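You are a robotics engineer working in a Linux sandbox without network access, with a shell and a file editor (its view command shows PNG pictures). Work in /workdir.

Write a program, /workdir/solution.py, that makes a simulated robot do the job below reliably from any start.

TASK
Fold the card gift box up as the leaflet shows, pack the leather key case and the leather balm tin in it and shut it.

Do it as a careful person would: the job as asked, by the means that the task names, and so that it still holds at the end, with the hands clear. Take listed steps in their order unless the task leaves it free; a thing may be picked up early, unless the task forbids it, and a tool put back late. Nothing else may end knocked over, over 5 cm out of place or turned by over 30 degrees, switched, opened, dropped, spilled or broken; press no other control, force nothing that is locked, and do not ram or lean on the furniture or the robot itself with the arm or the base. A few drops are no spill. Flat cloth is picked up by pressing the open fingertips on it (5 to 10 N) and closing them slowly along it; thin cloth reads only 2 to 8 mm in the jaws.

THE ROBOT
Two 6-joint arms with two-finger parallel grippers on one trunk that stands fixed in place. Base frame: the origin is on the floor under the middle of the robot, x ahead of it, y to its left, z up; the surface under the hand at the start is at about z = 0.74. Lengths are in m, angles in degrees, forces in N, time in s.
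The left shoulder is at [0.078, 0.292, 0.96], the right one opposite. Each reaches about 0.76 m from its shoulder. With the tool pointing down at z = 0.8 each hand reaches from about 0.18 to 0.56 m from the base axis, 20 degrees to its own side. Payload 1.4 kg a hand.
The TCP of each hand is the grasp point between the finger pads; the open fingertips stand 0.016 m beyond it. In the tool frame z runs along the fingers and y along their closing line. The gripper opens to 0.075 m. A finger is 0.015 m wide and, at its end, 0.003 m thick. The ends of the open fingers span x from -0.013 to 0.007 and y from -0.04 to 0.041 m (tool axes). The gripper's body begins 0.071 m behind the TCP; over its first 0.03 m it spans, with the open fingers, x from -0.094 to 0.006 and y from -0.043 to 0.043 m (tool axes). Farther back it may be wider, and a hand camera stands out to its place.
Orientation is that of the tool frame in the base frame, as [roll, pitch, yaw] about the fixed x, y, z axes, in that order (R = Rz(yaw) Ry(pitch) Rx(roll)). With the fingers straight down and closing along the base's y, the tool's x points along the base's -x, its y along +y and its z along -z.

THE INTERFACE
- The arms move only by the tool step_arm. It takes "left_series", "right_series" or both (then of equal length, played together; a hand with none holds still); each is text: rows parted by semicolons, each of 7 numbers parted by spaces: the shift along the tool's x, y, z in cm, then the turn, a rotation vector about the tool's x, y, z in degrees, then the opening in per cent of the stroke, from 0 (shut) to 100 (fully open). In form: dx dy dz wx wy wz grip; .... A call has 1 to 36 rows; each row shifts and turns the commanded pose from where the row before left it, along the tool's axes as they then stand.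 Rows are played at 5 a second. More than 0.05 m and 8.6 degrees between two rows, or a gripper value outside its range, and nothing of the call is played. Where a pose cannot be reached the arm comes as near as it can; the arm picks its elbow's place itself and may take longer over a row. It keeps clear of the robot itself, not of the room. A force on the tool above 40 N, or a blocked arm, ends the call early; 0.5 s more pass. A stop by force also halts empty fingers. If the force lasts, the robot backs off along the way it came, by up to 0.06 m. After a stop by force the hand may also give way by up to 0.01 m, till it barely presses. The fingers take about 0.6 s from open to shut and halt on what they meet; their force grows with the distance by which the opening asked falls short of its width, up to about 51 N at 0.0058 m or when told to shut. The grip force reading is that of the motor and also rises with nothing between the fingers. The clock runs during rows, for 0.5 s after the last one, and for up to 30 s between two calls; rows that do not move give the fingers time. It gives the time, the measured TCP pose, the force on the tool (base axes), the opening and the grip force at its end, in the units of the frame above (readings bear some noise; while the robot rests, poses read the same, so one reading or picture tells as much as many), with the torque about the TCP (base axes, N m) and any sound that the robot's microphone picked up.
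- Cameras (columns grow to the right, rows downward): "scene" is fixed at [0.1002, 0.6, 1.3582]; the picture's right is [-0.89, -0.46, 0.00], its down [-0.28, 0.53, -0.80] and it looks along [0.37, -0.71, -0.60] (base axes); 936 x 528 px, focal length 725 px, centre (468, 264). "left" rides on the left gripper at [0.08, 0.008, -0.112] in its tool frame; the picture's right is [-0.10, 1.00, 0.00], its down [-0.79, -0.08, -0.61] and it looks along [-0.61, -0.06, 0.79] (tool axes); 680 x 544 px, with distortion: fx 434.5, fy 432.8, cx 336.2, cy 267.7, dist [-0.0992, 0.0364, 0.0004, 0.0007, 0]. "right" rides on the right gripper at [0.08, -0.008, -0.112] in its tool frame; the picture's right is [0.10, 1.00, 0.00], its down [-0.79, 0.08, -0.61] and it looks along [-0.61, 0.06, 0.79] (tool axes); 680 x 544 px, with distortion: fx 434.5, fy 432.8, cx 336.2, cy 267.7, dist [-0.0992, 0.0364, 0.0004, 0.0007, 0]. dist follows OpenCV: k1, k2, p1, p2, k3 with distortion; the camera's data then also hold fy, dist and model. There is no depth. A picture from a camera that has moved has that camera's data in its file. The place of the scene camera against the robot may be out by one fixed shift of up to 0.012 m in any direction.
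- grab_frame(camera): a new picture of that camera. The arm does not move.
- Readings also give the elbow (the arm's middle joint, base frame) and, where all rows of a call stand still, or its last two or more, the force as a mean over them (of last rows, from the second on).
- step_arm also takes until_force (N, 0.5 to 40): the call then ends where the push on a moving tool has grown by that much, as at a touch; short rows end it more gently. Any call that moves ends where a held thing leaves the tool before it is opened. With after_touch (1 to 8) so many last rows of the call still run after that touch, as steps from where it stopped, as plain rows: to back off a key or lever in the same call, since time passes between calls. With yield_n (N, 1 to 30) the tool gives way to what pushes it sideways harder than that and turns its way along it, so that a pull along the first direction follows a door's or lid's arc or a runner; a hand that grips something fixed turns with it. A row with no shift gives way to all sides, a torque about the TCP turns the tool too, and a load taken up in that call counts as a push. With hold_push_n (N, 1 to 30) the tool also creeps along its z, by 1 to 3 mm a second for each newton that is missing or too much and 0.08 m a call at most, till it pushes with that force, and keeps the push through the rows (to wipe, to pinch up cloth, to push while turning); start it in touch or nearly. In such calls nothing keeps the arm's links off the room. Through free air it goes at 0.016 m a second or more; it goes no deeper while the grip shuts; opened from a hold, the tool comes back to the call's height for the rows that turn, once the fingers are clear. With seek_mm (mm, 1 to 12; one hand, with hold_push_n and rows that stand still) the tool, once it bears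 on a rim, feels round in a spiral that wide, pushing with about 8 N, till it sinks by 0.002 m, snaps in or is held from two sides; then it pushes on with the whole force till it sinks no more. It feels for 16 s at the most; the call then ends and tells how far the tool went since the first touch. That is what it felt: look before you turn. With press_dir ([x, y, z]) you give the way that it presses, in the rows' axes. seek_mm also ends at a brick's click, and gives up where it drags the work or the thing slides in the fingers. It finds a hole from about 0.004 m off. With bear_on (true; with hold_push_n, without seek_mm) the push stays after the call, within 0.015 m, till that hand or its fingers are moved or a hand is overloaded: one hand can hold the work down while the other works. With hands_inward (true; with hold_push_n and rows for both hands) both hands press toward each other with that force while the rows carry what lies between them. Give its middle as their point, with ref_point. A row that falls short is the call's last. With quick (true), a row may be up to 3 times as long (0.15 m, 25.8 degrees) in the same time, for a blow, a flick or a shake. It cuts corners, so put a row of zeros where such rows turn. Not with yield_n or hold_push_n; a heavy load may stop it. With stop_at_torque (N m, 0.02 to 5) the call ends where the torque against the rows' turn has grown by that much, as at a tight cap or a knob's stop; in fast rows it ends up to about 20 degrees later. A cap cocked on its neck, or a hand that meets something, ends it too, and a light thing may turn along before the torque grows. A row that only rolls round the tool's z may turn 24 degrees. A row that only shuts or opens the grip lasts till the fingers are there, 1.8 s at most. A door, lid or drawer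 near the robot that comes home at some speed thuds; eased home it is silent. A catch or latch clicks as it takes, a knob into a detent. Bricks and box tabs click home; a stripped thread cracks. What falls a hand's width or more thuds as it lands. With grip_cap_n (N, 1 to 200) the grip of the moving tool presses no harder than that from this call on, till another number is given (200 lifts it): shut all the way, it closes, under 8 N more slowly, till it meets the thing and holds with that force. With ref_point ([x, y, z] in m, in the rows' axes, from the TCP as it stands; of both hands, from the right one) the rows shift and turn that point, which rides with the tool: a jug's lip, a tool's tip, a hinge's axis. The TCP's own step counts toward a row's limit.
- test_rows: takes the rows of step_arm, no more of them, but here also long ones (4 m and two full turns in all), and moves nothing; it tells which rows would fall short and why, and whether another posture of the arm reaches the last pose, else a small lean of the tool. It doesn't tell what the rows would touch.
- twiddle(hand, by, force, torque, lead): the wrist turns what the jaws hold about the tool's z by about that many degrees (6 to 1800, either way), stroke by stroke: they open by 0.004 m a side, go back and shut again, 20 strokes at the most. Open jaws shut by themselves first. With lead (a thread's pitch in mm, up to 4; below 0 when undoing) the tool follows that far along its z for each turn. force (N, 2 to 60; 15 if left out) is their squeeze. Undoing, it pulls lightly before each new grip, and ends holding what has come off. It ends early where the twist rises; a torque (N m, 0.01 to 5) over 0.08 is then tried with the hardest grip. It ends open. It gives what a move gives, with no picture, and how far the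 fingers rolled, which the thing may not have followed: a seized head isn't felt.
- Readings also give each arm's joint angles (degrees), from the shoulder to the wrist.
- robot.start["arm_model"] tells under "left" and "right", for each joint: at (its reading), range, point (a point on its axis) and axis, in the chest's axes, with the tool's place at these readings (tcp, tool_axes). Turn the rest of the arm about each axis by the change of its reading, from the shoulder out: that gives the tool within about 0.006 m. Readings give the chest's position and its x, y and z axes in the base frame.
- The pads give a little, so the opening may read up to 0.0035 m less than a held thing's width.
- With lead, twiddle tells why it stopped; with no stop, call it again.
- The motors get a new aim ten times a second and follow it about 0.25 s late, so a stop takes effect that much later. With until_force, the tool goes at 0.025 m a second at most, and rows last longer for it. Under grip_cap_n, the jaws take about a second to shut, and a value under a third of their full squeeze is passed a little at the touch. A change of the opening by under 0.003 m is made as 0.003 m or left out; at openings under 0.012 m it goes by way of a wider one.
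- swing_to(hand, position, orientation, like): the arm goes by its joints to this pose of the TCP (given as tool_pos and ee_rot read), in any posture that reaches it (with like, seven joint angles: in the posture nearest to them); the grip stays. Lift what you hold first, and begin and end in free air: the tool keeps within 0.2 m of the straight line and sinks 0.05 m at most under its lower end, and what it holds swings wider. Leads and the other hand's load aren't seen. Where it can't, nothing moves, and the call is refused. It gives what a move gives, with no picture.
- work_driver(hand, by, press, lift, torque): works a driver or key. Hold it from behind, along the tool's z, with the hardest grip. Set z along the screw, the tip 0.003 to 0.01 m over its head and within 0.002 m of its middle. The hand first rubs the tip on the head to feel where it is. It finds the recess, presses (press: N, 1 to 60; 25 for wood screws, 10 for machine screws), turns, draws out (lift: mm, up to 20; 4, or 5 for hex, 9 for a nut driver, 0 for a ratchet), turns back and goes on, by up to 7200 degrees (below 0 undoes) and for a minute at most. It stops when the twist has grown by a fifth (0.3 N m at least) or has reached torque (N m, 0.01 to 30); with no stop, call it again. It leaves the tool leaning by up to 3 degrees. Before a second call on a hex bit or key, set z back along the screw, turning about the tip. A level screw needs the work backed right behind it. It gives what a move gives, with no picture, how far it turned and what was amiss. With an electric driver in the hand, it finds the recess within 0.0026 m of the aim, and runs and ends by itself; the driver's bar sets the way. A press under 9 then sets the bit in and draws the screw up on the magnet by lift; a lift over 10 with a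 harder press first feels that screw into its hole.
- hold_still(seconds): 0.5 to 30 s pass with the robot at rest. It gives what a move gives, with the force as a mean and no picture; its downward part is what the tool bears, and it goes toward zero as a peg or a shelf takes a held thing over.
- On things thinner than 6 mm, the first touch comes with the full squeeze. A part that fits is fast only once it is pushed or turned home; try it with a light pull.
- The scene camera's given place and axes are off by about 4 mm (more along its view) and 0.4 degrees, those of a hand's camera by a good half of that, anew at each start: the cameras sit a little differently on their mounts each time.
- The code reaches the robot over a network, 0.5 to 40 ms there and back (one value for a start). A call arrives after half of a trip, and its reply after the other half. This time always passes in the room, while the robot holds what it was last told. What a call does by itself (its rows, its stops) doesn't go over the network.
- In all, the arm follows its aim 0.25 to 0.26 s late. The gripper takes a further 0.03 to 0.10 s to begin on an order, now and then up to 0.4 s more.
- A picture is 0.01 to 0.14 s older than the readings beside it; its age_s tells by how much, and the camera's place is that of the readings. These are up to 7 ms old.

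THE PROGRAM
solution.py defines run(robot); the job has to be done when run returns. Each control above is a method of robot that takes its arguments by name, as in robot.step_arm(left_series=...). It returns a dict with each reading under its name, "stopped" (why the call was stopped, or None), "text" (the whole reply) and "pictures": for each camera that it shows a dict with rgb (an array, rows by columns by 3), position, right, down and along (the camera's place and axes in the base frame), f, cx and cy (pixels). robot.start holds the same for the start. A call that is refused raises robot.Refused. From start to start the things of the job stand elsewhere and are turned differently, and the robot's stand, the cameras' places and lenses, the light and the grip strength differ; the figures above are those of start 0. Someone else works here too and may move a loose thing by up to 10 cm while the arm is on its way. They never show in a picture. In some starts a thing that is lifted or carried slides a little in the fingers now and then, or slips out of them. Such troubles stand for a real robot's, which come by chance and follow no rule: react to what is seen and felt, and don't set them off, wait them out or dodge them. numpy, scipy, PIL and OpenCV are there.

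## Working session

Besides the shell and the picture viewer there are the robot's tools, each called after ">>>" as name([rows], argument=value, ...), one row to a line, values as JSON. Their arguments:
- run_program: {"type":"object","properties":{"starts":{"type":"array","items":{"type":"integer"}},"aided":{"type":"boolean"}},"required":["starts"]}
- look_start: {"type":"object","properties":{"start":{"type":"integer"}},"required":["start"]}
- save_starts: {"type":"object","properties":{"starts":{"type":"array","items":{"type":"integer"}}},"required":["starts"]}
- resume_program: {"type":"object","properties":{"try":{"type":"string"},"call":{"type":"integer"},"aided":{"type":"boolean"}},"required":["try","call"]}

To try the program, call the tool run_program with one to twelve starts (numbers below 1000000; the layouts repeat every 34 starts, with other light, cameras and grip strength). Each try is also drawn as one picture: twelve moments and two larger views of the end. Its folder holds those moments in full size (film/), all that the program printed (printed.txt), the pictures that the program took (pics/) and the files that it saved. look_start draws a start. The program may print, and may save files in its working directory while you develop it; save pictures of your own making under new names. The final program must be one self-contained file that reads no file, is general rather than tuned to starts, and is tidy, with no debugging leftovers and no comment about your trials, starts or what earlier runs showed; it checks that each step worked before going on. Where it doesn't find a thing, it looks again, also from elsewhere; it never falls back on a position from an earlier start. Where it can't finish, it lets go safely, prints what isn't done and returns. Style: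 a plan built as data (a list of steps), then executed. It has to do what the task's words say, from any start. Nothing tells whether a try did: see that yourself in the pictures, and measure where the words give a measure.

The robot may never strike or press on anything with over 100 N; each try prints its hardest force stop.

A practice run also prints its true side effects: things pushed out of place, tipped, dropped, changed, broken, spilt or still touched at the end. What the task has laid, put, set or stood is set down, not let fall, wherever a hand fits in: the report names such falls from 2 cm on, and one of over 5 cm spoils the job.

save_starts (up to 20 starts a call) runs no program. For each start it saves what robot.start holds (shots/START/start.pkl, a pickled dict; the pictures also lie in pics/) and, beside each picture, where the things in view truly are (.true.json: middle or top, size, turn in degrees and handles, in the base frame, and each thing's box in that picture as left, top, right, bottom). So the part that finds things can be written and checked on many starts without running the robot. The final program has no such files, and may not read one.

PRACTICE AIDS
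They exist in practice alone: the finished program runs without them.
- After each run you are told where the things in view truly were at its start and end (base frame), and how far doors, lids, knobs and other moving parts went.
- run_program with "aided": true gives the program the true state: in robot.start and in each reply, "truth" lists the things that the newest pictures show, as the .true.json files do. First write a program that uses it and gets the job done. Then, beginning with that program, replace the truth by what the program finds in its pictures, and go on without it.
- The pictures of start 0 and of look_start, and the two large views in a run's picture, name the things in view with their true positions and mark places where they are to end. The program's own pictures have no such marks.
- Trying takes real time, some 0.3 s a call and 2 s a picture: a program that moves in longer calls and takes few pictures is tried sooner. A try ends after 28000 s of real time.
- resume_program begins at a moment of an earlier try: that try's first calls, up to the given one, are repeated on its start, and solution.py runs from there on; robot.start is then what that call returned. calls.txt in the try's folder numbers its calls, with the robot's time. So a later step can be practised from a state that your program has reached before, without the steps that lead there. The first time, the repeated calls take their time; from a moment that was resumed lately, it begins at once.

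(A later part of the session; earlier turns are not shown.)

View /workdir/start0/pics/000_scene.png

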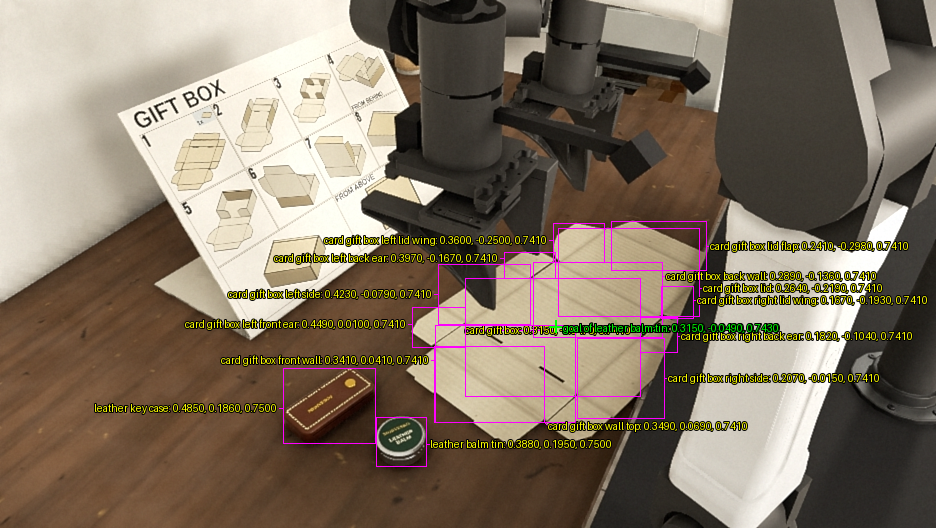

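```bash
cd /workdir; for r in runs/046_* runs/048_* runs/049_start{0,9,23,26,27}; do echo == $r; grep -E "STEP fold|chose grip|prise:|stand_up|STOP|overbend:7" $r/log.txt | awk '/STEP turn/{exit} {print}' | sed 's/stopped in row/row/' | grep -v "prise:14" | awk '!(/chose/ && p==1){print} {p=/chose/}' | cut -c1-120; done | head -230
```

```text
== runs/046_start0
STEP fold one side up call 65 t=112 01:15:42
   chose grip:2 R (0, 10, 0) room 20
  69 prise:13 R[-110 3 5] a[-1 -1 2] F[0 0 3] g75.0/0 | 321 -49 163  
  73 prise:16 R[-110 4 0] a[-1 -2 0] F[2 2 26] g74.9/0 | 321 -49 163  
  74 prise:18 R[-104 4 0] a[0 -2 1] F[-2 0 24] g62.4/14 | 323 -49 163  
  75 prise:25 R[-101 6 6] a[-4 -4 2] F[-2 0 25] g61.7/11 | 323 -49 163 s-=14 
  76 prise:25 R[-98 7 11] a[-5 -5 2] F[-2 0 26] g60.5/13 | 323 -49 163 s-=27 
  77 prise:25 R[-95 8 15] a[-6 -6 3] F[-1 3 25] g58.2/9 | 323 -49 163 s-=40 
  78 prise:25 R[-93 10 15] a[-4 -8 8] F[1 2 26] g52.6/6 | 323 -49 163 s-=49 
  80 prise:31 R[-120 0 3] a[1 2 -1] F[3 1 16] g65.2/0 | 321 -49 164 s-=12 
  81 stand_up:9 R[-100 -1 40] a[10 4 -14] F[0 2 6] g5.3/33 | 318 -48 164 s-=71 
  82 overbend:7 R[-55 1 24] a[6 2 -4] F[-2 1 8] g6.7/2 | 324 -48 164 s-=138 fe-=-4 be-=-4 
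STEP fold the other side up call 86 t=159 01:17:50
   chose grip:2 R (180, 10, -25) room 22
  92 prise:13 R[111 27 5] a[0 -1 1] F[0 3 2] g74.6/0 | 397 -18 151  
  95 prise:16 R[111 29 1] a[0 -3 -1] F[0 1 27] g74.5/0 | 397 -18 151  
  96 prise:18 R[106 27 2] a[-2 -1 -1] F[4 1 26] g64.7/10 | 396 -17 151  
  97 prise:25 R[104 27 8] a[0 0 0] F[4 1 26] g63.8/14 | 396 -17 151 s+=15 
  98 prise:25 R[101 27 13] a[1 0 1] F[2 -1 25] g62.0/11 | 396 -17 151 s+=28 
  99 prise:25 R[98 26 17] a[2 0 2] F[5 1 24] g59.8/9 | 396 -17 151 s+=41 
  100 prise:25 R[100 26 18] a[-1 0 5] F[5 2 24] g51.1/6 | 398 -18 151 s+=48 
  102 prise:31 R[121 27 4] a[0 -1 -2] F[1 -1 15] g65.0/0 | 399 -19 151 s+=17 
  103 stand_up:9 R[90 26 40] a[2 2 -13] F[-1 -5 10] g2.0/51 | 402 -22 149 s+=89 
  104 overbend:7 R[58 26 22] a[-1 1 -2] F[6 4 7] g6.0/2 | 402 -20 150 s+=138 fe+=-3 be+=-3 
   STOP 195 row 9 (left hand): the arm was blocked; the commanded pose is now the measured one
== runs/046_start24
STEP fold one side up call 63 t=112 01:15:43
   chose grip:2 R (0, 10, -25) room 12
  77 prise:13 R[-112 4 5] a[1 -3 1] F[-2 0 1] g74.4/0 | 444 -192 206  
  81 prise:16 R[-107 -1 -4] a[-5 2 4] F[0 0 25] g73.9/0 | 444 -192 206  
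  82 prise:18 R[-102 -1 -3] a[-2 2 3] F[-1 0 23] g62.9/15 | 446 -191 206  
  83 prise:25 R[-99 -1 3] a[-6 2 4] F[-5 -1 25] g62.5/11 | 446 -191 206 s-=16 
  84 prise:25 R[-95 -2 7] a[-7 3 5] F[-3 -1 26] g60.3/8 | 446 -191 206 s-=28 
   STOP 85 row 3 (right hand): the force on the tool passed its limit at 40 N (the readings are from after the stop); th
  85 prise:25 R[-104 -1 17] a[0 1 0] F[1 1 6] g52.6/0 | 445 -192 206 s-=14 
   chose grip:2 R (0, 0, 0) room 13
  94 prise:13 R[-99 2 6] a[-9 -1 0] F[0 0 4] g74.8/0 | 444 -192 206 s-=5 tilt5
  98 prise:16 R[-104 0 -8] a[-4 2 8] F[-2 -1 28] g74.8/0 | 445 -191 206 s-=11 
  99 prise:18 R[-100 0 -4] a[-3 2 4] F[-5 -1 27] g62.7/16 | 445 -191 206  
  100 prise:25 R[-97 0 2] a[-7 2 5] F[-4 0 26] g61.6/9 | 445 -191 206 s-=26 
  101 prise:25 R[-92 -1 5] a[-10 3 8] F[-4 -2 27] g59.8/8 | 445 -191 206 s-=40 
   STOP 102 row 3 (right hand): the arm was blocked (hand on something outside); the commanded pose is now the measured 
  102 prise:25 R[-106 0 17] a[0 1 0] F[1 0 7] g45.3/10 | 440 -194 207 s-=45 
== runs/046_start26
STEP fold one side up call 67 t=117 01:15:50
   chose grip:2 R (0, 10, 25) room 20
  71 prise:13 R[110 -26 5] a[1 0 2] F[2 2 1] g74.9/0 | 462 -197 348  
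  73 prise:16 R[108 -27 -7] a[3 1 8] F[4 2 25] g74.9/0 | 462 -197 348  
  74 prise:18 R[102 -27 -6] a[3 1 7] F[5 2 23] g64.6/14 | 463 -197 348  
  75 prise:25 R[98 -28 0] a[6 1 8] F[5 1 23] g63.8/10 | 463 -197 348 s+=16 
  76 prise:25 R[94 -29 5] a[8 2 9] F[3 0 24] g61.6/9 | 463 -197 348 s+=28 
   STOP 77 row 3 (right hand): the arm was blocked (hand on something outside); the commanded pose is now the measured o
  77 prise:25 R[104 -29 16] a[0 1 0] F[1 1 2] g48.3/0 | 461 -196 347 s+=15 
   chose grip:2 R (0, 10, 25) room 27
  86 prise:13 R[100 0 5] a[9 -2 2] F[0 0 3] g74.9/0 | 459 -194 347 ba=2 s+=5 tilt5
  90 prise:16 R[102 -2 -7] a[3 1 8] F[-1 1 26] g74.9/0 | 461 -197 349 ba=0 s+=12 
  91 prise:18 R[98 0 -6] a[2 -1 7] F[4 1 25] g68.8/11 | 462 -198 348  
  92 prise:25 R[93 -1 1] a[5 0 8] F[5 1 25] g66.9/11 | 462 -198 348 s+=30 
  93 prise:25 R[90 -1 5] a[6 1 9] F[4 1 24] g63.5/8 | 462 -198 348 s+=43 
   STOP 94 row 3 (right hand): the arm was blocked (hand on something outside); the commanded pose is now the measured o
  94 prise:25 R[105 0 18] a[0 1 0] F[0 0 1] g50.2/0 | 454 -196 348 s+=25 
== runs/046_start9
STEP fold one side up call 65 t=117 01:15:35
   chose grip:2 R (180, 10, -25) room 16
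  69 prise:13 R[111 29 5] a[0 -3 1] F[-1 0 1] g74.9/0 | 440 -57 148  
  73 prise:16 R[114 31 -1] a[-4 -5 2] F[0 1 26] g74.9/0 | 440 -57 148  
  74 prise:18 R[108 31 -2] a[-6 -5 3] F[3 0 25] g65.1/13 | 437 -56 148  
  75 prise:25 R[106 30 6] a[-3 -4 2] F[4 1 26] g64.4/8 | 438 -56 148 s+=16 
  76 prise:25 R[102 30 11] a[-1 -4 2] F[4 0 25] g62.8/9 | 438 -56 148 s+=29 
  77 prise:25 R[100 30 15] a[-2 -4 4] F[4 0 24] g57.7/8 | 438 -56 148 s+=40 
  78 prise:25 R[103 30 16] a[-7 -5 6] F[4 -1 23] g47.6/6 | 439 -57 149 s+=44 
  80 prise:31 R[123 39 3] a[-5 -14 -1] F[1 -2 16] g65.5/0 | 439 -57 149 s+=12 
  81 stand_up:9 R[101 38 41] a[2 -8 -15] F[2 1 12] g3.9/51 | 456 -67 146 s+=74 
  82 overbend:7 R[66 37 18] a[3 1 3] F[8 8 7] g4.7/3 | 463 -61 146 s+=138 fe+=-4 be+=-4 
STEP fold the other side up call 86 t=163 01:17:37
   chose grip:2 R (0, 10, 0) room 27
  94 prise:13 R[-112 5 5] a[0 -2 2] F[0 -1 0] g74.9/0 | 403 -18 150  
  97 prise:16 R[-110 6 -5] a[-3 -3 5] F[1 2 24] g74.9/0 | 403 -18 150  
  98 prise:18 R[-103 5 -4] a[-2 -2 5] F[-3 -1 23] g60.5/13 | 405 -19 150  
  99 prise:25 R[-100 6 2] a[-6 -3 6] F[-4 -2 24] g59.7/11 | 405 -19 150 s-=14 
  100 prise:25 R[-98 6 6] a[-7 -3 7] F[-4 0 24] g58.1/10 | 405 -19 150 s-=25 
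  101 prise:25 R[-96 7 10] a[-7 -4 8] F[-2 1 23] g54.6/8 | 405 -19 150 s-=36 
  102 prise:25 R[-98 6 12] a[-4 -3 10] F[-5 -1 22] g46.4/13 | 403 -18 150 s-=41 
  104 prise:31 R[-118 6 1] a[-2 -3 2] F[2 4 14] g65.5/0 | 403 -18 150 s-=11 
  105 stand_up:9 R[-96 6 40] a[5 -3 -14] F[-4 -1 8] g4.3/38 | 399 -16 150 s-=76 
  106 overbend:7 R[-55 6 23] a[2 -2 -3] F[-1 -1 7] g5.9/2 | 402 -16 151 s-=138 fe-=-4 be-=-4 
   STOP 194 row 9 (left hand): the arm was blocked; the commanded pose is now the measured one
== runs/048_start1
STEP fold one side up call 65 t=110 01:48:05
   chose grip:2 R (0, 10, 0) room 23
  73 prise:18 R[-109 5 -3] a[-2 -3 4] F[2 2 25] g74.9/0 | 359 -47 174  
  74 prise:20 R[-103 5 -3] a[-2 -3 4] F[-3 0 23] g61.9/16 | 360 -47 174  
  75 prise:27 R[-99 5 3] a[-7 -3 5] F[-3 -1 24] g61.2/12 | 360 -47 174 s-=15 
  76 prise:27 R[-96 6 8] a[-8 -4 6] F[-2 0 26] g59.3/11 | 360 -47 174 s-=27 
  77 prise:27 R[-98 6 11] a[-5 -4 7] F[-1 -2 20] g49.8/7 | 358 -47 174 s-=35 
  78 prise:27 R[-98 6 14] a[-3 -3 8] F[-2 -1 18] g46.4/10 | 357 -47 174 s-=42 
  80 prise:33 R[-119 4 1] a[-3 -2 2] F[2 2 15] g65.0/0 | 356 -46 174 s-=12 
  81 stand_up:9 R[-88 5 41] a[-2 -2 -15] F[0 0 10] g2.3/58 | 355 -46 174 s-=88 
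  82 overbend:7 R[-55 4 22] a[6 1 -3] F[-2 0 7] g6.8/3 | 358 -44 174 s-=138 fe-=-4 be-=-4 
STEP fold the other side up call 86 t=157 01:49:35
   chose grip:2 R (180, 10, 0) room 26
  96 prise:18 R[98 14 -3] a[-5 -9 5] F[-1 1 28] g74.5/0 | 395 -18 151  
  97 prise:20 R[95 14 -2] a[-7 -9 4] F[2 2 27] g69.5/8 | 395 -18 151  
  98 prise:27 R[84 11 4] a[3 -6 5] F[4 1 25] g46.7/0 | 395 -18 151  
  99 prise:27 R[72 9 5] a[12 -5 11] F[0 -3 22] g25.5/0 | 394 -18 151  
  100 prise:27 R[58 5 2] a[20 -2 19] F[-3 -4 18] g0.0/14 | 391 -17 151  
  101 prise:27 R[56 4 1] a[17 -3 24] F[0 -2 18] g0.0/15 | 391 -17 151  
  103 prise:33 R[95 8 4] a[6 -3 -1] F[-3 -3 14] g65.4/0 | 391 -17 151  
  104 stand_up:9 R[80 9 12] a[-3 -14 15] F[0 1 -1] g0.0/42 | 396 -27 152  
   chose grip:2 R (180, 10, 0) room 25
  117 prise:18 R[113 6 -1] a[-2 -4 1] F[0 -1 26] g74.5/0 | 396 -27 152  
   STOP 118 row 5 (right hand): the force on the tool passed its limit at 40 N (the readings are from after the stop); t
  118 prise:20 R[107 1 4] a[-1 0 0] F[5 1 28] g65.7/1 | 393 -25 152  
== runs/048_start23
STEP fold one side up call 65 t=106 01:47:51
   chose grip:2 L (180, 20, 0) room 14
  72 prise:18 L[107 6 -6] a[4 -4 8] F[-1 2 26] g74.5/0 | 359 -87 10  
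  73 prise:20 L[101 7 -6] a[5 -4 8] F[3 -1 24] g62.8/14 | 360 -87 10  
  74 prise:27 L[99 8 0] a[8 -5 9] F[4 -3 22] g62.2/10 | 360 -87 10 s+=14 
  75 prise:27 L[95 7 6] a[9 -4 8] F[2 0 22] g60.5/9 | 360 -87 10 s+=28 
  76 prise:27 L[101 5 10] a[5 -3 9] F[2 -1 18] g48.8/6 | 357 -87 10 s+=33 
   STOP 77 row 3 (left hand): the arm was blocked (hand on something outside); the commanded pose is now the measured on
  77 prise:27 L[94 3 10] a[-1 -1 0] F[1 -2 0] g15.8/0 | 358 -86 10 s+=12 
   chose grip:2 L (180, 20, 0) room 18
  91 prise:18 L[105 5 -6] a[5 -3 8] F[0 0 24] g75.0/0 | 356 -87 9  
  92 prise:20 L[99 5 -6] a[4 -4 8] F[5 -3 24] g63.8/11 | 357 -87 10  
  93 prise:27 L[96 6 1] a[7 -4 8] F[2 -2 23] g62.2/11 | 357 -87 10 s+=28 
  94 prise:27 L[93 5 6] a[9 -4 8] F[2 -2 22] g60.0/8 | 357 -87 10 s+=41 
  95 prise:27 L[96 3 11] a[6 -2 8] F[0 1 19] g52.2/5 | 354 -87 9 s+=50 
   STOP 96 row 3 (left hand): the arm was blocked; the commanded pose is now the measured one
  96 prise:27 L[103 1 23] a[-1 -1 0] F[0 -1 0] g43.5/0 | 354 -89 9 s+=24 
== runs/048_start26
STEP fold one side up call 80 t=145 01:48:44
   chose grip:2 R (0, 10, 25) room 19
  88 prise:18 R[107 -28 -6] a[4 2 7] F[3 1 24] g74.9/0 | 462 -197 348  
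  89 prise:20 R[101 -27 -6] a[4 1 7] F[6 2 24] g65.7/11 | 463 -197 348  
  90 prise:27 R[97 -27 1] a[7 1 8] F[4 1 24] g64.6/14 | 463 -197 348 s+=16 
  91 prise:27 R[95 -28 6] a[7 2 8] F[2 -1 23] g58.9/8 | 463 -197 348 s+=28 
   STOP 92 row 3 (right hand): the arm was blocked (hand on something outside); the commanded pose is now the measured o
  92 prise:27 R[104 -27 16] a[0 1 0] F[3 1 0] g35.7/0 | 462 -197 348 s+=12 
   chose grip:2 R (0, 10, 25) room 19
  106 prise:18 R[107 -28 -5] a[3 2 6] F[1 0 23] g74.9/0 | 462 -197 348  
  107 prise:20 R[101 -28 -5] a[4 2 7] F[6 2 22] g64.2/15 | 463 -197 348  
  108 prise:27 R[97 -28 0] a[8 2 8] F[2 1 23] g61.9/10 | 463 -197 348 s+=28 
  109 prise:27 R[97 -29 5] a[6 2 9] F[3 1 19] g53.2/7 | 463 -197 348 s+=40 
  110 prise:27 R[100 -28 8] a[2 2 10] F[2 -1 16] g46.0/9 | 461 -197 348 s+=47 
   STOP 111 row 3 (right hand): the arm was blocked (hand on something outside); the commanded pose is now the measured 
  111 prise:27 R[101 -29 19] a[0 1 0] F[-1 0 -1] g41.0/0 | 461 -197 348 s+=26 
== runs/048_start27
STEP fold one side up call 64 t=117 01:48:14
   chose grip:2 R (0, 20, 25) room 23
  77 prise:18 R[-107 31 -3] a[-3 -6 4] F[4 2 26] g74.9/0 | 459 -66 162  
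  78 prise:20 R[-101 31 -3] a[-2 -5 5] F[-4 -1 24] g62.9/11 | 462 -67 162  
  79 prise:27 R[-98 32 3] a[-5 -6 5] F[-4 0 26] g62.2/16 | 462 -67 162 s-=14 
  80 prise:27 R[-95 31 8] a[-7 -5 6] F[-2 1 25] g61.0/10 | 462 -67 162 s-=27 
  81 prise:27 R[-97 30 14] a[-4 -5 5] F[-2 -1 14] g52.8/1 | 459 -66 162 s-=37 
   STOP 82 row 3 (right hand): the arm was blocked (hand on something outside); the commanded pose is now the measured o
  82 prise:27 R[-93 29 10] a[1 -1 0] F[-1 -2 -2] g11.5/0 | 459 -66 162 s-=14 
   chose grip:2 R (0, 20, 25) room 23
  97 prise:18 R[-105 31 -3] a[-4 -4 5] F[2 2 26] g74.4/0 | 459 -66 162  
  98 prise:20 R[-99 31 -3] a[-3 -4 4] F[-3 -1 25] g62.4/13 | 461 -67 162  
  99 prise:27 R[-97 32 3] a[-6 -5 5] F[-2 0 25] g60.7/12 | 461 -67 162 s-=29 
  100 prise:27 R[-93 32 8] a[-8 -5 6] F[-1 1 23] g58.3/9 | 461 -67 162 s-=42 
  101 prise:27 R[-97 30 13] a[-5 -3 6] F[0 3 19] g49.9/6 | 458 -66 162 s-=50 
  102 prise:27 R[-97 29 15] a[-3 -2 9] F[-1 1 16] g46.1/8 | 456 -65 162 s-=57 
  104 prise:33 R[-117 28 2] a[-4 -1 2] F[4 3 17] g65.0/0 | 456 -65 162 s-=24 
  105 stand_up:9 R[-89 28 30] a[1 1 -2] F[4 4 4] g4.1/6 | 458 -63 162 s-=85 
  106 overbend:7 R[-61 27 14] a[4 2 -3] F[-2 0 6] g9.1/3 | 461 -63 161 s-=137 fe-=-3 be-=-3 
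STEP fold the other side up call 110 t=218 01:51:19
   chose grip:2 R (180, 20, -25) room 17
  120 prise:18 R[101 34 -5] a[-3 -9 6] F[3 2 28] g74.6/0 | 458 -18 148  tilt35
  121 prise:20 R[193 230 -66] a[-49 -68 68] F[1 0 0] g28.6/0 | 536 145 170  tilt28
  122 prise:27 R[183 226 -59] a[-34 -66 67] F[5 4 2] g0.0/20 | 536 145 170  tilt28
  123 prise:27 R[169 223 -57] a[-21 -63 69] F[2 3 1] g0.0/23 | 536 145 170  tilt28
  124 prise:27 R[175 222 -49] a[-29 -61 66] F[12 5 10] g0.0/23 | 536 145 170  tilt28
  125 prise:27 R[180 221 -39] a[-37 -59 60] F[16 4 12] g0.0/22 | 536 145 170  tilt28
  127 prise:33 R[185 197 -39] a[-30 -39 42] F[-2 -2 -1] g65.0/0 | 536 145 170  tilt28
  128 stand_up:9 R[133 178 11] a[-8 -9 16] F[1 2 -2] g0.0/42 | 536 145 170  tilt28
== runs/049_start0
STEP fold one side up call 65 t=113 02:14:28
   chose grip:1 R (0, 10, 0) room 18
  71 prise:18 R[-112 2 1] a[0 -1 0] F[-1 2 23] g75.0/0 | 321 -49 163  
  72 prise:20 R[-105 3 1] a[-1 -1 0] F[-2 1 21] g61.0/8 | 322 -49 163  
  73 prise:28 R[-103 3 7] a[-5 -2 1] F[-2 -1 21] g60.2/12 | 322 -49 163 s-=14 
  74 prise:28 R[-101 3 13] a[-5 -2 0] F[-3 0 19] g59.3/8 | 322 -49 163 s-=26 
  75 prise:28 R[-100 3 15] a[-6 -1 2] F[-2 2 15] g49.4/0 | 320 -48 164 s-=12 
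  76 prise:28 R[-89 3 11] a[-12 -1 10] F[1 4 16] g26.6/0 | 321 -48 164  
  78 prise:34 R[-116 2 2] a[-1 1 1] F[5 3 15] g65.8/0 | 324 -49 164  
  79 stand_up:9 R[-97 0 40] a[8 3 -13] F[-1 0 8] g4.6/31 | 320 -48 164 s-=76 
  80 overbend:7 R[-54 2 23] a[6 2 -6] F[-1 0 9] g7.4/2 | 324 -46 163 s-=138 fe-=-5 be-=-5 
STEP fold the other side up call 84 t=157 02:16:03
   chose grip:1 R (180, 10, 0) room 26
  93 prise:18 R[111 4 2] a[0 -2 -1] F[0 0 24] g74.8/0 | 397 -27 137  
  94 prise:20 R[105 3 2] a[-2 -1 -1] F[3 -1 22] g66.1/14 | 395 -25 137  
  95 prise:28 R[102 3 8] a[-1 -1 0] F[4 -1 22] g65.3/9 | 395 -25 137 s+=15 
  96 prise:28 R[100 2 13] a[0 0 0] F[3 2 18] g63.1/8 | 395 -25 137 s+=29 
  97 prise:28 R[99 2 15] a[1 1 3] F[6 4 11] g50.9/0 | 397 -28 137 s+=15 
  98 prise:28 R[88 1 13] a[7 1 10] F[4 3 12] g31.4/0 | 397 -27 137  
  100 prise:34 R[114 3 3] a[3 -1 -1] F[1 -3 12] g65.8/0 | 396 -26 137  
  101 stand_up:9 R[90 1 39] a[0 1 -12] F[0 6 6] g2.0/50 | 400 -30 137 s+=89 
  102 overbend:7 R[59 2 20] a[-4 1 -3] F[6 6 8] g7.1/2 | 402 -30 138 s+=138 fe+=-4 be+=-4 
   STOP 189 row 9 (left hand): the held thing left the tool; the commanded pose is now the measured one
== runs/049_start9
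STEP fold one side up call 65 t=118 02:13:54
   chose grip:1 R (180, 10, -25) room 15
  73 prise:18 R[113 32 -1] a[-3 -5 2] F[0 -2 24] g74.9/0 | 440 -57 148  
  74 prise:20 R[108 30 0] a[-5 -4 1] F[3 0 24] g65.5/14 | 438 -56 149  
  75 prise:28 R[105 30 7] a[-3 -3 2] F[4 0 24] g64.4/9 | 438 -56 148 s+=15 
  76 prise:28 R[101 30 12] a[-2 -3 1] F[4 0 17] g62.0/8 | 438 -56 148 s+=29 
  77 prise:28 R[102 29 14] a[0 -4 4] F[0 -5 12] g48.0/0 | 441 -59 148 s+=13 
  78 prise:28 R[91 30 10] a[5 -4 12] F[5 1 9] g25.4/0 | 440 -58 148  
  80 prise:34 R[119 30 2] a[-2 -6 0] F[0 -2 14] g65.1/0 | 438 -57 149  
  81 stand_up:9 R[90 29 41] a[0 -3 -14] F[1 3 12] g2.0/51 | 444 -62 147 s+=88 
  82 overbend:7 R[60 29 18] a[0 6 0] F[12 12 9] g7.4/4 | 455 -57 147 s+=139 fe+=-6 be+=-6 
STEP fold the other side up call 86 t=165 02:15:41
   chose grip:1 R (0, 10, 0) room 26
  97 prise:18 R[-111 8 -3] a[-2 -4 4] F[-1 -1 23] g74.9/0 | 401 -25 137  
  98 prise:20 R[-104 7 -2] a[-1 -3 3] F[-3 -1 21] g61.2/14 | 403 -28 137  
  99 prise:28 R[-101 7 4] a[-4 -3 4] F[-3 -2 20] g60.5/10 | 403 -28 137 s-=14 
  100 prise:28 R[-100 6 10] a[-4 -2 3] F[-4 -1 16] g58.1/8 | 403 -28 137 s-=26 
  101 prise:28 R[-98 5 13] a[-5 -2 4] F[-3 -4 13] g48.4/0 | 402 -26 137 s-=13 
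  102 prise:28 R[-77 5 2] a[-19 -1 20] F[1 -4 11] g0.0/28 | 405 -29 137  
  104 prise:34 R[-113 6 1] a[-3 -2 2] F[1 2 14] g65.1/0 | 405 -29 137  
   STOP 105 row 2 (right hand): the force on the tool passed its limit at 40 N (the readings are from after the stop); t
  105 stand_up:9 R[-113 6 5] a[0 0 0] F[0 -1 1] g44.9/0 | 400 -26 137  
   chose grip:1 R (0, 10, 0) room 26
  118 prise:18 R[-108 4 -2] a[-2 -2 3] F[-1 0 23] g74.9/0 | 393 -19 140  
  119 prise:20 R[-101 5 -2] a[-1 -2 3] F[-3 -2 21] g62.4/13 | 395 -20 140  
  120 prise:28 R[-99 5 4] a[-4 -2 4] F[-3 -3 21] g60.1/10 | 395 -20 140 s-=29 
```

```bash
cd /workdir; for s in 0 26 23; do python3 dev/brief.py 049_start$s "raise the front" | awk '/PRINT/{print; exit} {print}' | cut -c1-200; done
```

```text
== 049_start0
STEP raise the front wall call 163 t=379 02:24:13
 165 look R m0.001 s4829 401 -74 183 | err [1 1] -0.3 m0.001 
 chose raise_front:8 L (180, 0, 50) room 18
 chose raise_front:10 R (180, -12, 25) room 14
 166 take_wall:2 R[-89 23 29] a[-2 4 1] F[1 1 2] g2.2/50 | 398 -73 183 s-=86 be-=84 
 167 carry_box:7 R[-90 25 29] a[-1 0 1] F[7 3 2] g2.2/51 | 402 -31 181 
 168 raise_front:16 R[-87 24 81] a[0 2 -1] F[-1 0 -2] g2.2/51 L[-51 -187 7] a[1 0 1] F[-4 -1 -2] g0.0/37 | 406 -29 180 s-=73 tilt14
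 172 raise_front:19 L[-48 -163 -2] a[-1 1 2] F[-6 -2 -2] g0.0/37 | 406 -29 180 tilt14
 173 raise_front:20 R[-88 26 28] a[-1 -1 2] F[2 1 14] g2.2/52 | 403 -29 180 fr=8 to=4 in=4 s-=87 
 174 raise_front:24 L[-50 -110 71] a[-1 -1 0] F[2 -1 -3] g60.2/0 | 403 -29 180 fr=75 to=7 in=6 
 176 raise_front:29 L[-51 -213 82] a[0 -2 -1] F[-6 -1 -3] g60.2/0 | 403 -29 180 fr=40 to=1 in=1 
 177 let_go:1 R[-91 35 74] a[-1 1 0] F[-4 -1 -1] g44.8/0 | 403 -29 180 s-=82 
 180 look L m0.000 s5126 403 -29 180 fr=42 | err [0 0] 0.4 fr=40 m0.000 
== 049_start26
STEP raise the front wall call 192 t=462 02:27:24
 194 look R m0.001 s5456 392 -76 181 | err [3 2] -0.2 m0.001 
 chose raise_front:8 L (180, 0, 50) room 18
 chose raise_front:10 R (180, -12, 25) room 15
 195 take_wall:2 R[-88 26 29] a[-1 3 1] F[1 0 1] g2.3/51 | 392 -71 181 s-=84 be-=40 tilt1
 196 carry_box:7 R[-89 27 29] a[-4 -4 1] F[7 3 1] g2.3/52 | 401 -32 180 
 197 raise_front:16 R[-85 28 79] a[0 0 1] F[-1 -1 -1] g2.3/52 L[-40 -184 10] a[-4 0 -1] F[4 1 1] g0.0/41 | 410 -27 180 s-=68 tilt17
 200 raise_front:19 L[-45 -161 -2] a[0 1 3] F[-2 0 0] g0.0/41 | 410 -27 180 tilt17
 201 raise_front:20 R[-88 29 25] a[-3 -3 5] F[2 2 14] g2.3/51 | 403 -28 180 fr=8 to=4 in=4 s-=83 
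 202 raise_front:24 L[-51 -107 73] a[0 -2 -1] F[0 -1 -2] g59.3/0 | 403 -28 179 fr=76 to=7 in=6 
 204 raise_front:29 L[-49 -212 82] a[-1 -2 -1] F[6 2 -1] g59.7/0 | 403 -28 179 fr=40 to=1 in=1 
 205 let_go:1 R[-95 34 75] a[-1 2 -1] F[3 1 -2] g44.5/0 | 403 -28 179 be-=62 
 208 look L m0.000 s4755 400 -32 180 fr=41 | err [4 4] 0.6 fr=40 m0.000 
== 049_start23
STEP raise the front wall call 162 t=377 02:24:53
 164 look R m0.000 s5323 374 -75 182 | err [2 3] -0.1 m0.000 
 chose raise_front:8 L (180, 0, 50) room 18
 chose raise_front:10 R (0, 12, 0) room 15
 165 take_wall:2 R[-88 3 27] a[-1 0 2] F[2 1 1] g2.0/54 | 374 -72 182 s-=84 
 166 carry_box:7 R[-89 4 28] a[0 -3 2] F[5 4 1] g2.0/54 | 383 -29 180 
 167 raise_front:16 R[-87 5 80] a[1 -1 0] F[0 1 0] g2.0/54 L[-43 -183 4] a[-3 0 4] F[3 -1 2] g0.0/32 | 387 -25 180 s-=71 tilt14
 171 raise_front:19 L[-49 -166 0] a[2 8 1] F[-2 -3 1] g0.0/32 | 387 -25 180 tilt14
 172 raise_front:20 R[-88 5 25] a[-2 -2 5] F[-2 -1 14] g2.0/54 | 383 -27 180 fr=7 to=4 s-=84 
 173 raise_front:24 L[-51 -110 71] a[0 1 1] F[1 -1 -3] g60.0/0 | 383 -28 180 fr=74 to=7 in=6 fe-=87 
 175 raise_front:29 L[-50 -213 81] a[-1 -1 1] F[1 0 -2] g60.2/0 | 383 -28 180 fr=39 to=1 in=1 fe-=81 
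 176 let_go:1 R[-97 12 74] a[2 0 0] F[8 5 -1] g45.0/0 | 383 -28 180 s-=82 
 179 look L m0.000 s5558 382 -29 181 fr=42 | err [1 1] 0.5 fr=39 m0.000 
```

```bash
cd /workdir; ls runs/03[0-5]_start9; for r in 030 031 032 033 034 035; do echo == $r; cat runs/${r}_start9/log.txt | cut -c1-190 | tail -32; done
```

```text
runs/030_start9:
calls.txt
film
film.png
log.txt
pics
printed.txt
solution.py
state_164.pkl
state_172.pkl
state_174.pkl
views

runs/031_start9:
calls.txt
film
film.png
log.txt
pics
printed.txt
solution.py
state_181.pkl
views

runs/032_start9:
calls.txt
film
film.png
log.txt
pics
printed.txt
solution.py
state_182.pkl
views

runs/033_start9:
calls.txt
film
film.png
log.txt
pics
printed.txt
solution.py
state_185.pkl
views

runs/034_start9:
calls.txt
film
film.png
log.txt
pics
printed.txt
solution.py
state_202.pkl
views

runs/035_start9:
calls.txt
film
film.png
log.txt
pics
printed.txt
solution.py
state_191.pkl
views
== 030
  158 holding r tip[ 9.5 47.4 -2.5] aim[-0.  44.   4.8] F[-0.9  0.7 27. ] g0.0 | 402.4 -31.6 179.7 fr=39 to=1 in=1 s+=84 fe+=88 be+=89 s-=87 fe-=86 be-=82 
   chose l [180 -10   0] room 47 apart 11
  160 pushed l tip[  0.7 -83.4  80.8] aim[  0.  -84.9  79.9] F[ 2.4 -3.8  2.6] g45.2 r tip[10.  47.9 -3.9] aim[-0.  44.   4.8] F[ 0.4 -0.1 26.5] g0.0 | 402.4 -31.6 179.7 fr=90 to=5 in=4 s+=8
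  161 roll90 l tip[  0.4 -53.   47.9] aim[ -0.  -50.   49.3] F[ 2.7 -1.5  5.9] g40.2 r tip[ 9.9 48.  -3.8] aim[-0.  44.   4.8] F[ 0.2  2.  25.8] g0.0 | 402.4 -31.6 179.7 fr=90 to=71 in=12 s+
  162 roll120 l tip[  0.7 -53.9  34. ] aim[  0.  -48.4  33.6] F[ 2.  -3.8  5. ] g40.2 r tip[ 9.9 48.  -3.8] aim[-0.  44.   4.8] F[ 0.5  0.7 26.5] g0.0 | 402.4 -31.6 179.7 fr=91 to=97 in=17 s
  163 roll135 l tip[  1.2 -51.3  26.6] aim[  0.  -49.1  24. ] F[ 8.6 -6.   6.4] g39.8 r tip[ 9.9 48.  -3.8] aim[-0.  44.   4.8] F[ 2.4  1.7 26.3] g0.0 | 402.4 -31.6 179.7 fr=91 to=98 in=28 s
  164 roll150 l tip[  1.  -52.2  23.2] aim[  0.  -51.8  14.2] F[ 3.4 -3.9  5.5] g33.1 r tip[ 9.9 48.  -3.8] aim[-0.  44.   4.8] F[ 0.9  1.2 26.2] g0.0 | 402.4 -31.6 179.7 fr=90 to=98 in=40 s
SAVED rolled 164 t=388
  165 low l tip[  0.1 -50.5  19.3] aim[ -0.  -50.5   5.4] F[-0.9  0.1  5.6] g36.3 r tip[ 9.9 48.  -3.8] aim[-0.  44.   4.8] F[ 0.4  1.1 26.9] g0.0 | 402.4 -31.6 179.7 fr=90 to=98 in=41 s+=90
  166 squeeze30 l tip[  0.3 -54.5  18.5] aim[ -0.  -53.5   5.4] F[-9.2  6.6  2.9] g28.9 | 402.4 -31.6 179.7 fr=90 to=98 in=51 s+=90 fe+=90 be+=89 s-=90 fe-=90 be-=82 
  167 squeeze24 l tip[  1.2 -57.1  17.9] aim[  0.2 -56.5   5.4] F[-3.6  3.6  4.4] g23.4 | 402.6 -31.6 179.7 fr=90 to=98 in=59 s+=90 fe+=90 be+=89 s-=90 fe-=90 be-=82 
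  168 squeeze18 l tip[  1.8 -59.   18. ] aim[  0.2 -59.5   5.4] F[-0.9  0.5  4.3] g20.3 | 402.6 -31.6 179.7 fr=89 to=93 in=69 s+=89 fe+=90 be+=89 s-=89 fe-=90 be-=82 
  169 squeeze12 l tip[  1.9 -60.9  18.8] aim[  0.2 -62.5   5.4] F[-3.7  1.5  4.8] g14.8 | 402.6 -31.6 179.7 fr=90 to=75 in=95 s+=89 fe+=90 be+=89 s-=89 fe-=90 be-=82 
  170 squeeze6 l tip[  2.  -63.   18.9] aim[  0.2 -64.    5.4] F[-2.4  0.8  5.4] g8.6 | 402.6 -31.6 179.7 fr=90 to=69 in=111 s+=88 fe+=90 be+=89 s-=88 fe-=90 be-=82 
  171 squeeze0 l tip[  2.  -63.   18.9] aim[  0.2 -64.    5.4] F[-1.9  1.   4.6] g8.6 | 402.6 -31.6 179.7 fr=90 to=69 in=111 s+=88 fe+=90 be+=89 s-=88 fe-=90 be-=82 
SAVED squeezed 172 t=401
  173 free l tip[ -0.4 -63.5  97.6] aim[  0.2 -64.   95.4] F[-1.3  0.4 -1.1] g39.8 r tip[ 0.4 97.  65.6] aim[ 0.2 97.5 64.3] F[ 2.8 -1.3 -3.1] g0.0 | 402.6 -31.6 179.7 fr=52 to=54 in=62 s+=8
  174 look l 0.23 396.4 -29.8 180.2 fr=103 to=90 in=90 | true 402.6 -31.6 179.7 fr=52 to=54 in=62
SAVED front 174 t=404
== 031
  174 cap25 l tip[  2.5 -64.6  20.5] aim[  0.2 -64.   18.4] F[ 5.5 -3.7 -1.9] g8.6 | 402.6 -31.6 179.7 fr=90 to=70 in=110 s+=88 fe+=90 be+=89 s-=88 fe-=90 be-=82 
  175 cap12 l tip[  2.4 -64.7  20.5] aim[  0.2 -64.   18.4] F[ 4.1 -2.4 -1.3] g8.6 | 402.6 -31.6 179.7 fr=90 to=70 in=110 s+=88 fe+=90 be+=89 s-=88 fe-=90 be-=82 
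  176 cap6 l tip[  2.4 -64.7  20.5] aim[  0.2 -64.   18.4] F[ 3.6 -2.4 -1.3] g8.6 | 402.6 -31.6 179.7 fr=90 to=70 in=110 s+=88 fe+=90 be+=89 s-=88 fe-=90 be-=82 
  178 slid l tip[  1.7 -64.1  16.2] aim[  0.2 -64.    4.4] F[-5.6  3.6 15.4] g8.6 | 402.6 -31.6 179.7 fr=90 to=70 in=110 s+=88 fe+=90 be+=89 s-=88 fe-=90 be-=82 
  179 squeezed l tip[  1.4 -64.2  17.8] aim[  0.2 -64.    4.4] F[ 1.6 -1.3  7.3] g8.6 | 402.6 -31.6 179.7 fr=90 to=70 in=110 s+=88 fe+=90 be+=89 s-=88 fe-=90 be-=82 
  181 cap10 l tip[  1.4 -64.2  17.8] aim[  0.2 -64.    4.4] F[ 0.9 -0.7  7.7] g8.6 | 402.6 -31.6 179.7 fr=90 to=70 in=110 s+=88 fe+=90 be+=89 s-=88 fe-=90 be-=82 
SAVED low 181 t=412
Traceback (most recent call last):
  File "solution.py", line 1178, in run
    try: experiment(robot)
         ~~~~~~~~~~^^^^^^^
  File "solution.py", line 1195, in experiment
    opt=j.choose(R,[(*p,hd,d,r) for p in pts for d in(0,20,35,-20,-35) for r in(0,20,-20,35,-35) for hd in range(0,360,45)],lambda o:[standing(np.array(o[:3]),o[3:])],[L.pose])
  File "solution.py", line 1152, in choose
    o=Job.choose(self,arm,options,poses_for,beside,**k)
  File "solution.py", line 763, in choose
    raise Failure('the %s hand cannot reach there' % arm.side)
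<run_path>.Failure: the right hand cannot reach there

== 032
  174 gap12 l tip[  2.  -63.7  20.8] aim[  0.2 -64.   18.4] F[ 0.9 -0.8 -1.2] g11.7 | 402.6 -31.6 179.7 fr=90 to=70 in=106 s+=88 fe+=90 be+=89 s-=88 fe-=90 be-=82 
  175 gap15 l tip[ -0.4 -64.1  22.6] aim[  0.2 -64.   18.4] F[ 3.1 -2.  -0.4] g14.8 | 402.6 -31.6 179.7 fr=90 to=70 in=106 s+=88 fe+=90 be+=89 s-=88 fe-=90 be-=82 
  176 cap10 l tip[ -0.5 -64.   23.1] aim[  0.2 -64.   18.4] F[ 5.4 -3.5 -0.2] g9.7 | 402.6 -31.6 179.7 fr=90 to=69 in=109 s+=88 fe+=90 be+=89 s-=88 fe-=90 be-=82 
  177 slid l tip[ -1.1 -64.1  14.3] aim[  0.2 -64.    4.4] F[-0.6  0.4 17.5] g9.7 | 402.6 -31.6 179.7 fr=90 to=70 in=109 s+=88 fe+=90 be+=89 s-=88 fe-=90 be-=82 
  178 gap15 l tip[  2.8 -65.7   3. ] aim[  0.2 -63.8   4.4] F[-2.3  1.4  2.2] g14.4 | 402.8 -31.4 179.8 fr=90 to=76 in=102 s+=89 fe+=90 be+=89 s-=89 fe-=90 be-=82 
  179 squeezed l tip[  2.4 -64.9   3. ] aim[  0.2 -63.8   4.4] F[-3.7  2.8  1.7] g8.6 | 402.8 -31.4 179.8 fr=90 to=78 in=103 s+=89 fe+=90 be+=89 s-=89 fe-=90 be-=82 
  181 moved l tip[ 57.7 -65.3   5.1] aim[ 55.2 -62.4   8.4] F[-5.8  3.5 -1.7] g15.2 | 402.8 -31.4 179.8 fr=90 to=78 in=102 s+=89 fe+=90 be+=89 s-=89 fe-=90 be-=82 
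  182 cap12 l tip[ 57.2 -65.4   5.1] aim[ 55.2 -63.9   8.4] F[-2.4  2.4  0.4] g8.6 | 402.8 -31.4 179.8 fr=90 to=78 in=103 s+=89 fe+=90 be+=89 s-=89 fe-=90 be-=82 
SAVED low 182 t=420
Traceback (most recent call last):
  File "solution.py", line 1178, in run
    try: experiment(robot)
         ~~~~~~~~~~^^^^^^^
  File "solution.py", line 1197, in experiment
    opt=j.choose(R,[(*p,hd,d,r) for p in pts for d in(0,20,35,-20,-35) for r in(0,20,-20,35,-35) for hd in range(0,360,45)],lambda o:[standing(np.array(o[:3]),o[3:])],[L.pose])
  File "solution.py", line 1152, in choose
    o=Job.choose(self,arm,options,poses_for,beside,**k)
  File "solution.py", line 763, in choose
    raise Failure('the %s hand cannot reach there' % arm.side)
<run_path>.Failure: the right hand cannot reach there

== 033
  173 gap14 l tip[  1.3 -63.2  23.7] aim[  0.2 -63.   24.4] F[ 1.8 -1.6 -2.2] g14.0 | 402.6 -31.6 179.7 fr=89 to=71 in=100 s+=88 fe+=90 be+=89 s-=88 fe-=90 be-=82 
  174 cap l tip[  1.3 -63.8  23.8] aim[  0.2 -63.   24.4] F[ 2.5 -2.   0.1] g11.7 | 402.6 -31.6 179.7 fr=90 to=70 in=105 s+=88 fe+=90 be+=89 s-=88 fe-=90 be-=82 
  175 lean12 l tip[  0.5 -64.1  19.9] aim[  0.2 -60.   26.1] F[-6.7  5.5  8. ] g12.5 | 402.6 -31.6 179.7 fr=90 to=70 in=106 s+=88 fe+=90 be+=89 s-=88 fe-=90 be-=82 
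  176 lean24 l tip[  1.1 -63.1  19.2] aim[  0.2 -57.9  28.9] F[-3.8  4.9  6.7] g18.7 | 402.6 -31.6 179.7 fr=89 to=68 in=97 s+=88 fe+=90 be+=89 s-=88 fe-=90 be-=82 
  177 lean36 l tip[  0.8 -62.   18.5] aim[  0.2 -57.1  32.3] F[-1.7  5.7  6.2] g25.4 | 402.6 -31.6 179.7 fr=88 to=66 in=90 s+=88 fe+=89 be+=89 s-=88 fe-=89 be-=82 
  178 lean45 l tip[  0.8 -61.4  19.4] aim[  0.2 -57.5  34.9] F[-2.2  5.1  8.3] g30.8 | 402.6 -31.6 179.7 fr=87 to=61 in=86 s+=88 fe+=89 be+=89 s-=88 fe-=89 be-=82 
  179 press18 l tip[  1.3 -62.6  16.7] aim[  0.3 -57.3  34.9] F[-1.   5.9 16.6] g30.8 r tip[10.1 47.8 -3.8] aim[ 0.5 44.2  4.8] F[ 0.8  0.7 26.1] g0.0 | 402.8 -31.4 179.8 fr=87 to=61 in=86 s
  180 press25 l tip[  3.6 -63.7  13.7] aim[  0.3 -57.3  34.9] F[-2.5  5.8 21.3] g31.2 r tip[10.  47.8 -3.8] aim[ 0.5 44.2  4.8] F[ 0.8  0.8 26.3] g0.0 | 402.8 -31.4 179.8 fr=87 to=64 in=84 s
  181 press32 l tip[  4.3 -64.6  11.4] aim[  0.3 -57.3  34.9] F[ 0.2  6.5 27.3] g31.6 r tip[ 9.8 47.7 -3.7] aim[ 0.5 44.2  4.8] F[ 1.2  0.7 26.5] g0.0 | 402.8 -31.4 179.8 fr=87 to=66 in=82 s
  183 free l tip[ -7.9 -91.9  70.6] aim[ -8.5 -92.1  69.7] F[-4.5  0.7 -3.6] g54.6 r tip[10.2 47.8 -3.9] aim[ 0.5 44.2  4.8] F[ 1.2  2.6 27.8] g0.0 | 402.8 -31.4 179.8 fr=52 to=54 in=62 s+=8
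  184 free l tip[ -8.1 -92.3  70.3] aim[ -8.7 -92.3  69.7] F[-0.5  0.4 -1. ] g54.6 r tip[-1.2 90.2 57.1] aim[ 0.  90.8 56.9] F[ 0.9 -0.4 -3.4] g0.0 | 402.4 -31.6 179.7 fr=52 to=54 in=62 s+=8
  185 look r 0.56 402.0 -30.1 180.2 fr=90 to=90 in=90 | true 402.4 -31.6 179.7 fr=52 to=54 in=62
SAVED front 185 t=421
== 034
  183 gap20 l tip[ 57.1 -65.7   6.2] aim[ 55.2 -63.9   8.4] F[-1.3  1.  -0.9] g19.9 | 402.8 -31.4 179.8 fr=90 to=78 in=102 s+=89 fe+=90 be+=89 s-=89 fe-=90 be-=82 
  184 gap40 l tip[ 57.  -65.3   8.3] aim[ 55.2 -63.9   8.4] F[ 1.7 -1.4 -0.3] g39.8 | 402.8 -31.4 179.8 fr=90 to=78 in=102 s+=89 fe+=90 be+=89 s-=89 fe-=90 be-=82 
  185 up l tip[ 55.5 -63.8  79.7] aim[ 55.2 -63.9  78.4] F[ 0.5 -0.  -1.3] g74.9 | 402.8 -31.4 179.8 fr=90 to=78 in=102 s+=89 fe+=90 be+=89 s-=89 fe-=90 be-=82 
   TEXT 193 heard: click, click
  193 press5 l tip[  3.  -62.9  53.2] aim[  0.2 -61.8  55.5] F[ 1.4 -1.3  4.8] g0.0 | 402.8 -31.4 179.8 fr=90 to=81 in=98 s+=89 fe+=90 be+=89 s-=89 fe-=90 be-=82 
  194 press10 l tip[  3.3 -63.2  52.1] aim[  0.2 -61.8  55.5] F[-1.6  1.   9.4] g0.0 | 402.8 -31.4 179.8 fr=90 to=81 in=98 s+=89 fe+=90 be+=89 s-=89 fe-=90 be-=82 
  195 press15 l tip[  3.3 -63.4  51.2] aim[  0.2 -61.8  55.5] F[-3.5  2.5 13.8] g0.0 | 402.8 -31.4 179.8 fr=90 to=81 in=98 s+=89 fe+=90 be+=89 s-=89 fe-=90 be-=82 
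  196 press20 l tip[  3.4 -63.   49.8] aim[  0.  -61.6  55.5] F[-2.8  1.7 18.4] g0.0 | 402.8 -31.2 180.0 fr=90 to=83 in=96 s+=89 fe+=90 be+=89 s-=89 fe-=90 be-=82 
  197 press26 l tip[  5.  -64.7  46.9] aim[  0.  -61.6  55.5] F[-1.9  2.3 23.2] g0.0 | 402.8 -31.2 180.0 fr=90 to=88 in=91 s+=89 fe+=90 be+=89 s-=89 fe-=90 be-=82 
  198 press32 l tip[  5.6 -64.9  45. ] aim[  0.  -61.6  55.5] F[-0.1  0.4 28.1] g0.0 | 402.8 -31.2 180.0 fr=90 to=91 in=88 s+=89 fe+=90 be+=89 s-=89 fe-=90 be-=82 
  200 free l tip[  0.5 -60.9 100.8] aim[  0.  -61.6  95.5] F[-3.2  2.2 -0.2] g0.0 r tip[10.4 47.8 -3.6] aim[ 0.7 44.4  4.8] F[ 1.3  0.8 27.4] g0.0 | 402.8 -31.2 180.0 fr=89 to=91 in=88 s+=89
  201 free l tip[  0.3 -60.9 100.6] aim[ -0.  -61.6  95.5] F[ 1.4 -1.1 -1.1] g0.0 r tip[ 0.5 89.3 58.4] aim[ 0.5 91.2 56.9] F[-0.2 -1.8 -2.5] g0.0 | 402.6 -31.2 179.9 fr=89 to=91 in=88 s+=89
  202 look r 0.39 400.9 -29.4 180.8 fr=81 to=82 in=89 | true 402.6 -31.2 179.9 fr=89 to=91 in=88
SAVED front 202 t=444
== 035
  173 cap l tip[  1.8 -64.2  18.9] aim[  0.2 -64.   12.4] F[-0.5 -0.1  3.7] g8.6/29 | 402.6 -31.6 179.7 fr=90 to=70 in=110 s+=88 fe+=90 be+=89 s-=88 fe-=90 be-=82 
  174 drag14 l tip[  1.7 -64.7  15.1] aim[  0.2 -64.    2.4] F[-0.5  0.7 18.8] g8.6/29 | 402.6 -31.6 179.7 fr=90 to=70 in=110 s+=88 fe+=90 be+=89 s-=88 fe-=90 be-=82 
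  175 drag20 l tip[  1.9 -64.9  13.7] aim[  0.2 -64.    2.4] F[ 1.3  0.1 23.2] g8.6/29 | 402.6 -31.6 179.7 fr=90 to=71 in=109 s+=88 fe+=90 be+=89 s-=88 fe-=90 be-=82 
  176 drag25 l tip[  3.5 -65.9  11.5] aim[  0.2 -64.    2.4] F[ 1.2 -0.4 28. ] g9.0/29 | 402.6 -31.6 179.7 fr=90 to=73 in=108 s+=88 fe+=90 be+=89 s-=88 fe-=90 be-=82 
  177 drag30 l tip[  5.2 -67.1   6.2] aim[  0.2 -64.    2.4] F[-0.4  0.8 30.4] g9.0/30 | 402.6 -31.6 179.7 fr=90 to=78 in=102 s+=89 fe+=90 be+=89 s-=89 fe-=90 be-=82 
  178 squeezed l tip[  1.6 -64.3  17.1] aim[  0.2 -64.    2.4] F[ 1.5 -0.6  6. ] g9.0/30 | 402.6 -31.6 179.7 fr=90 to=79 in=101 s+=89 fe+=90 be+=89 s-=89 fe-=90 be-=82 
  179 gap30 l tip[  0.2 -63.3   8. ] aim[  0.2 -64.    2.4] F[ 1.4 -0.9  2.8] g29.6/0 | 402.6 -31.6 179.7 fr=90 to=79 in=100 s+=89 fe+=90 be+=89 s-=89 fe-=90 be-=82 
  180 up l tip[  0.4 -65.1  73. ] aim[  0.2 -64.   72.4] F[ 3.3 -2.1 -1. ] g74.9/0 | 402.6 -31.6 179.7 fr=90 to=79 in=100 s+=89 fe+=90 be+=89 s-=89 fe-=90 be-=82 
   TEXT 187 heard: click, click
  187 press12 l tip[  2.4 -64.   51.6] aim[  0.2 -62.   55.5] F[ 0.9 -0.4 11.7] g0.0/34 | 402.8 -31.6 179.8 fr=90 to=81 in=98 s+=89 fe+=90 be+=89 s-=89 fe-=90 be-=82 
  188 press28 l tip[  4.6 -65.   46.1] aim[  0.2 -62.   55.5] F[-0.7  1.2 25.1] g0.0/34 | 402.8 -31.6 179.8 fr=90 to=89 in=90 s+=89 fe+=90 be+=89 s-=89 fe-=90 be-=82 
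  189 free l tip[  0.7 -62.2  98.5] aim[  0.2 -61.8  95.5] F[ 0.9 -0.4 -2.1] g0.0/33 r tip[10.2 47.9 -3.8] aim[ 0.5 44.2  4.8] F[ 0.1  0.8 27.6] g0.0/35 | 402.8 -31.4 179.8 fr=89 to=90 in=89
  190 free l tip[  0.7 -61.9  98.2] aim[  0.2 -61.8  95.5] F[ 0.6 -0.4 -1.8] g0.0/34 r tip[ 0.3 88.5 60.3] aim[ 0.6 91.  56.9] F[-5.8 -0.8 -2.3] g0.0/36 | 402.8 -31.4 179.8 fr=89 to=90 in=89
  191 look r 0.38 400.5 -28.7 180.9 fr=81 to=81 in=89 | true 402.8 -31.4 179.8 fr=89 to=90 in=89
SAVED front 191 t=427
```

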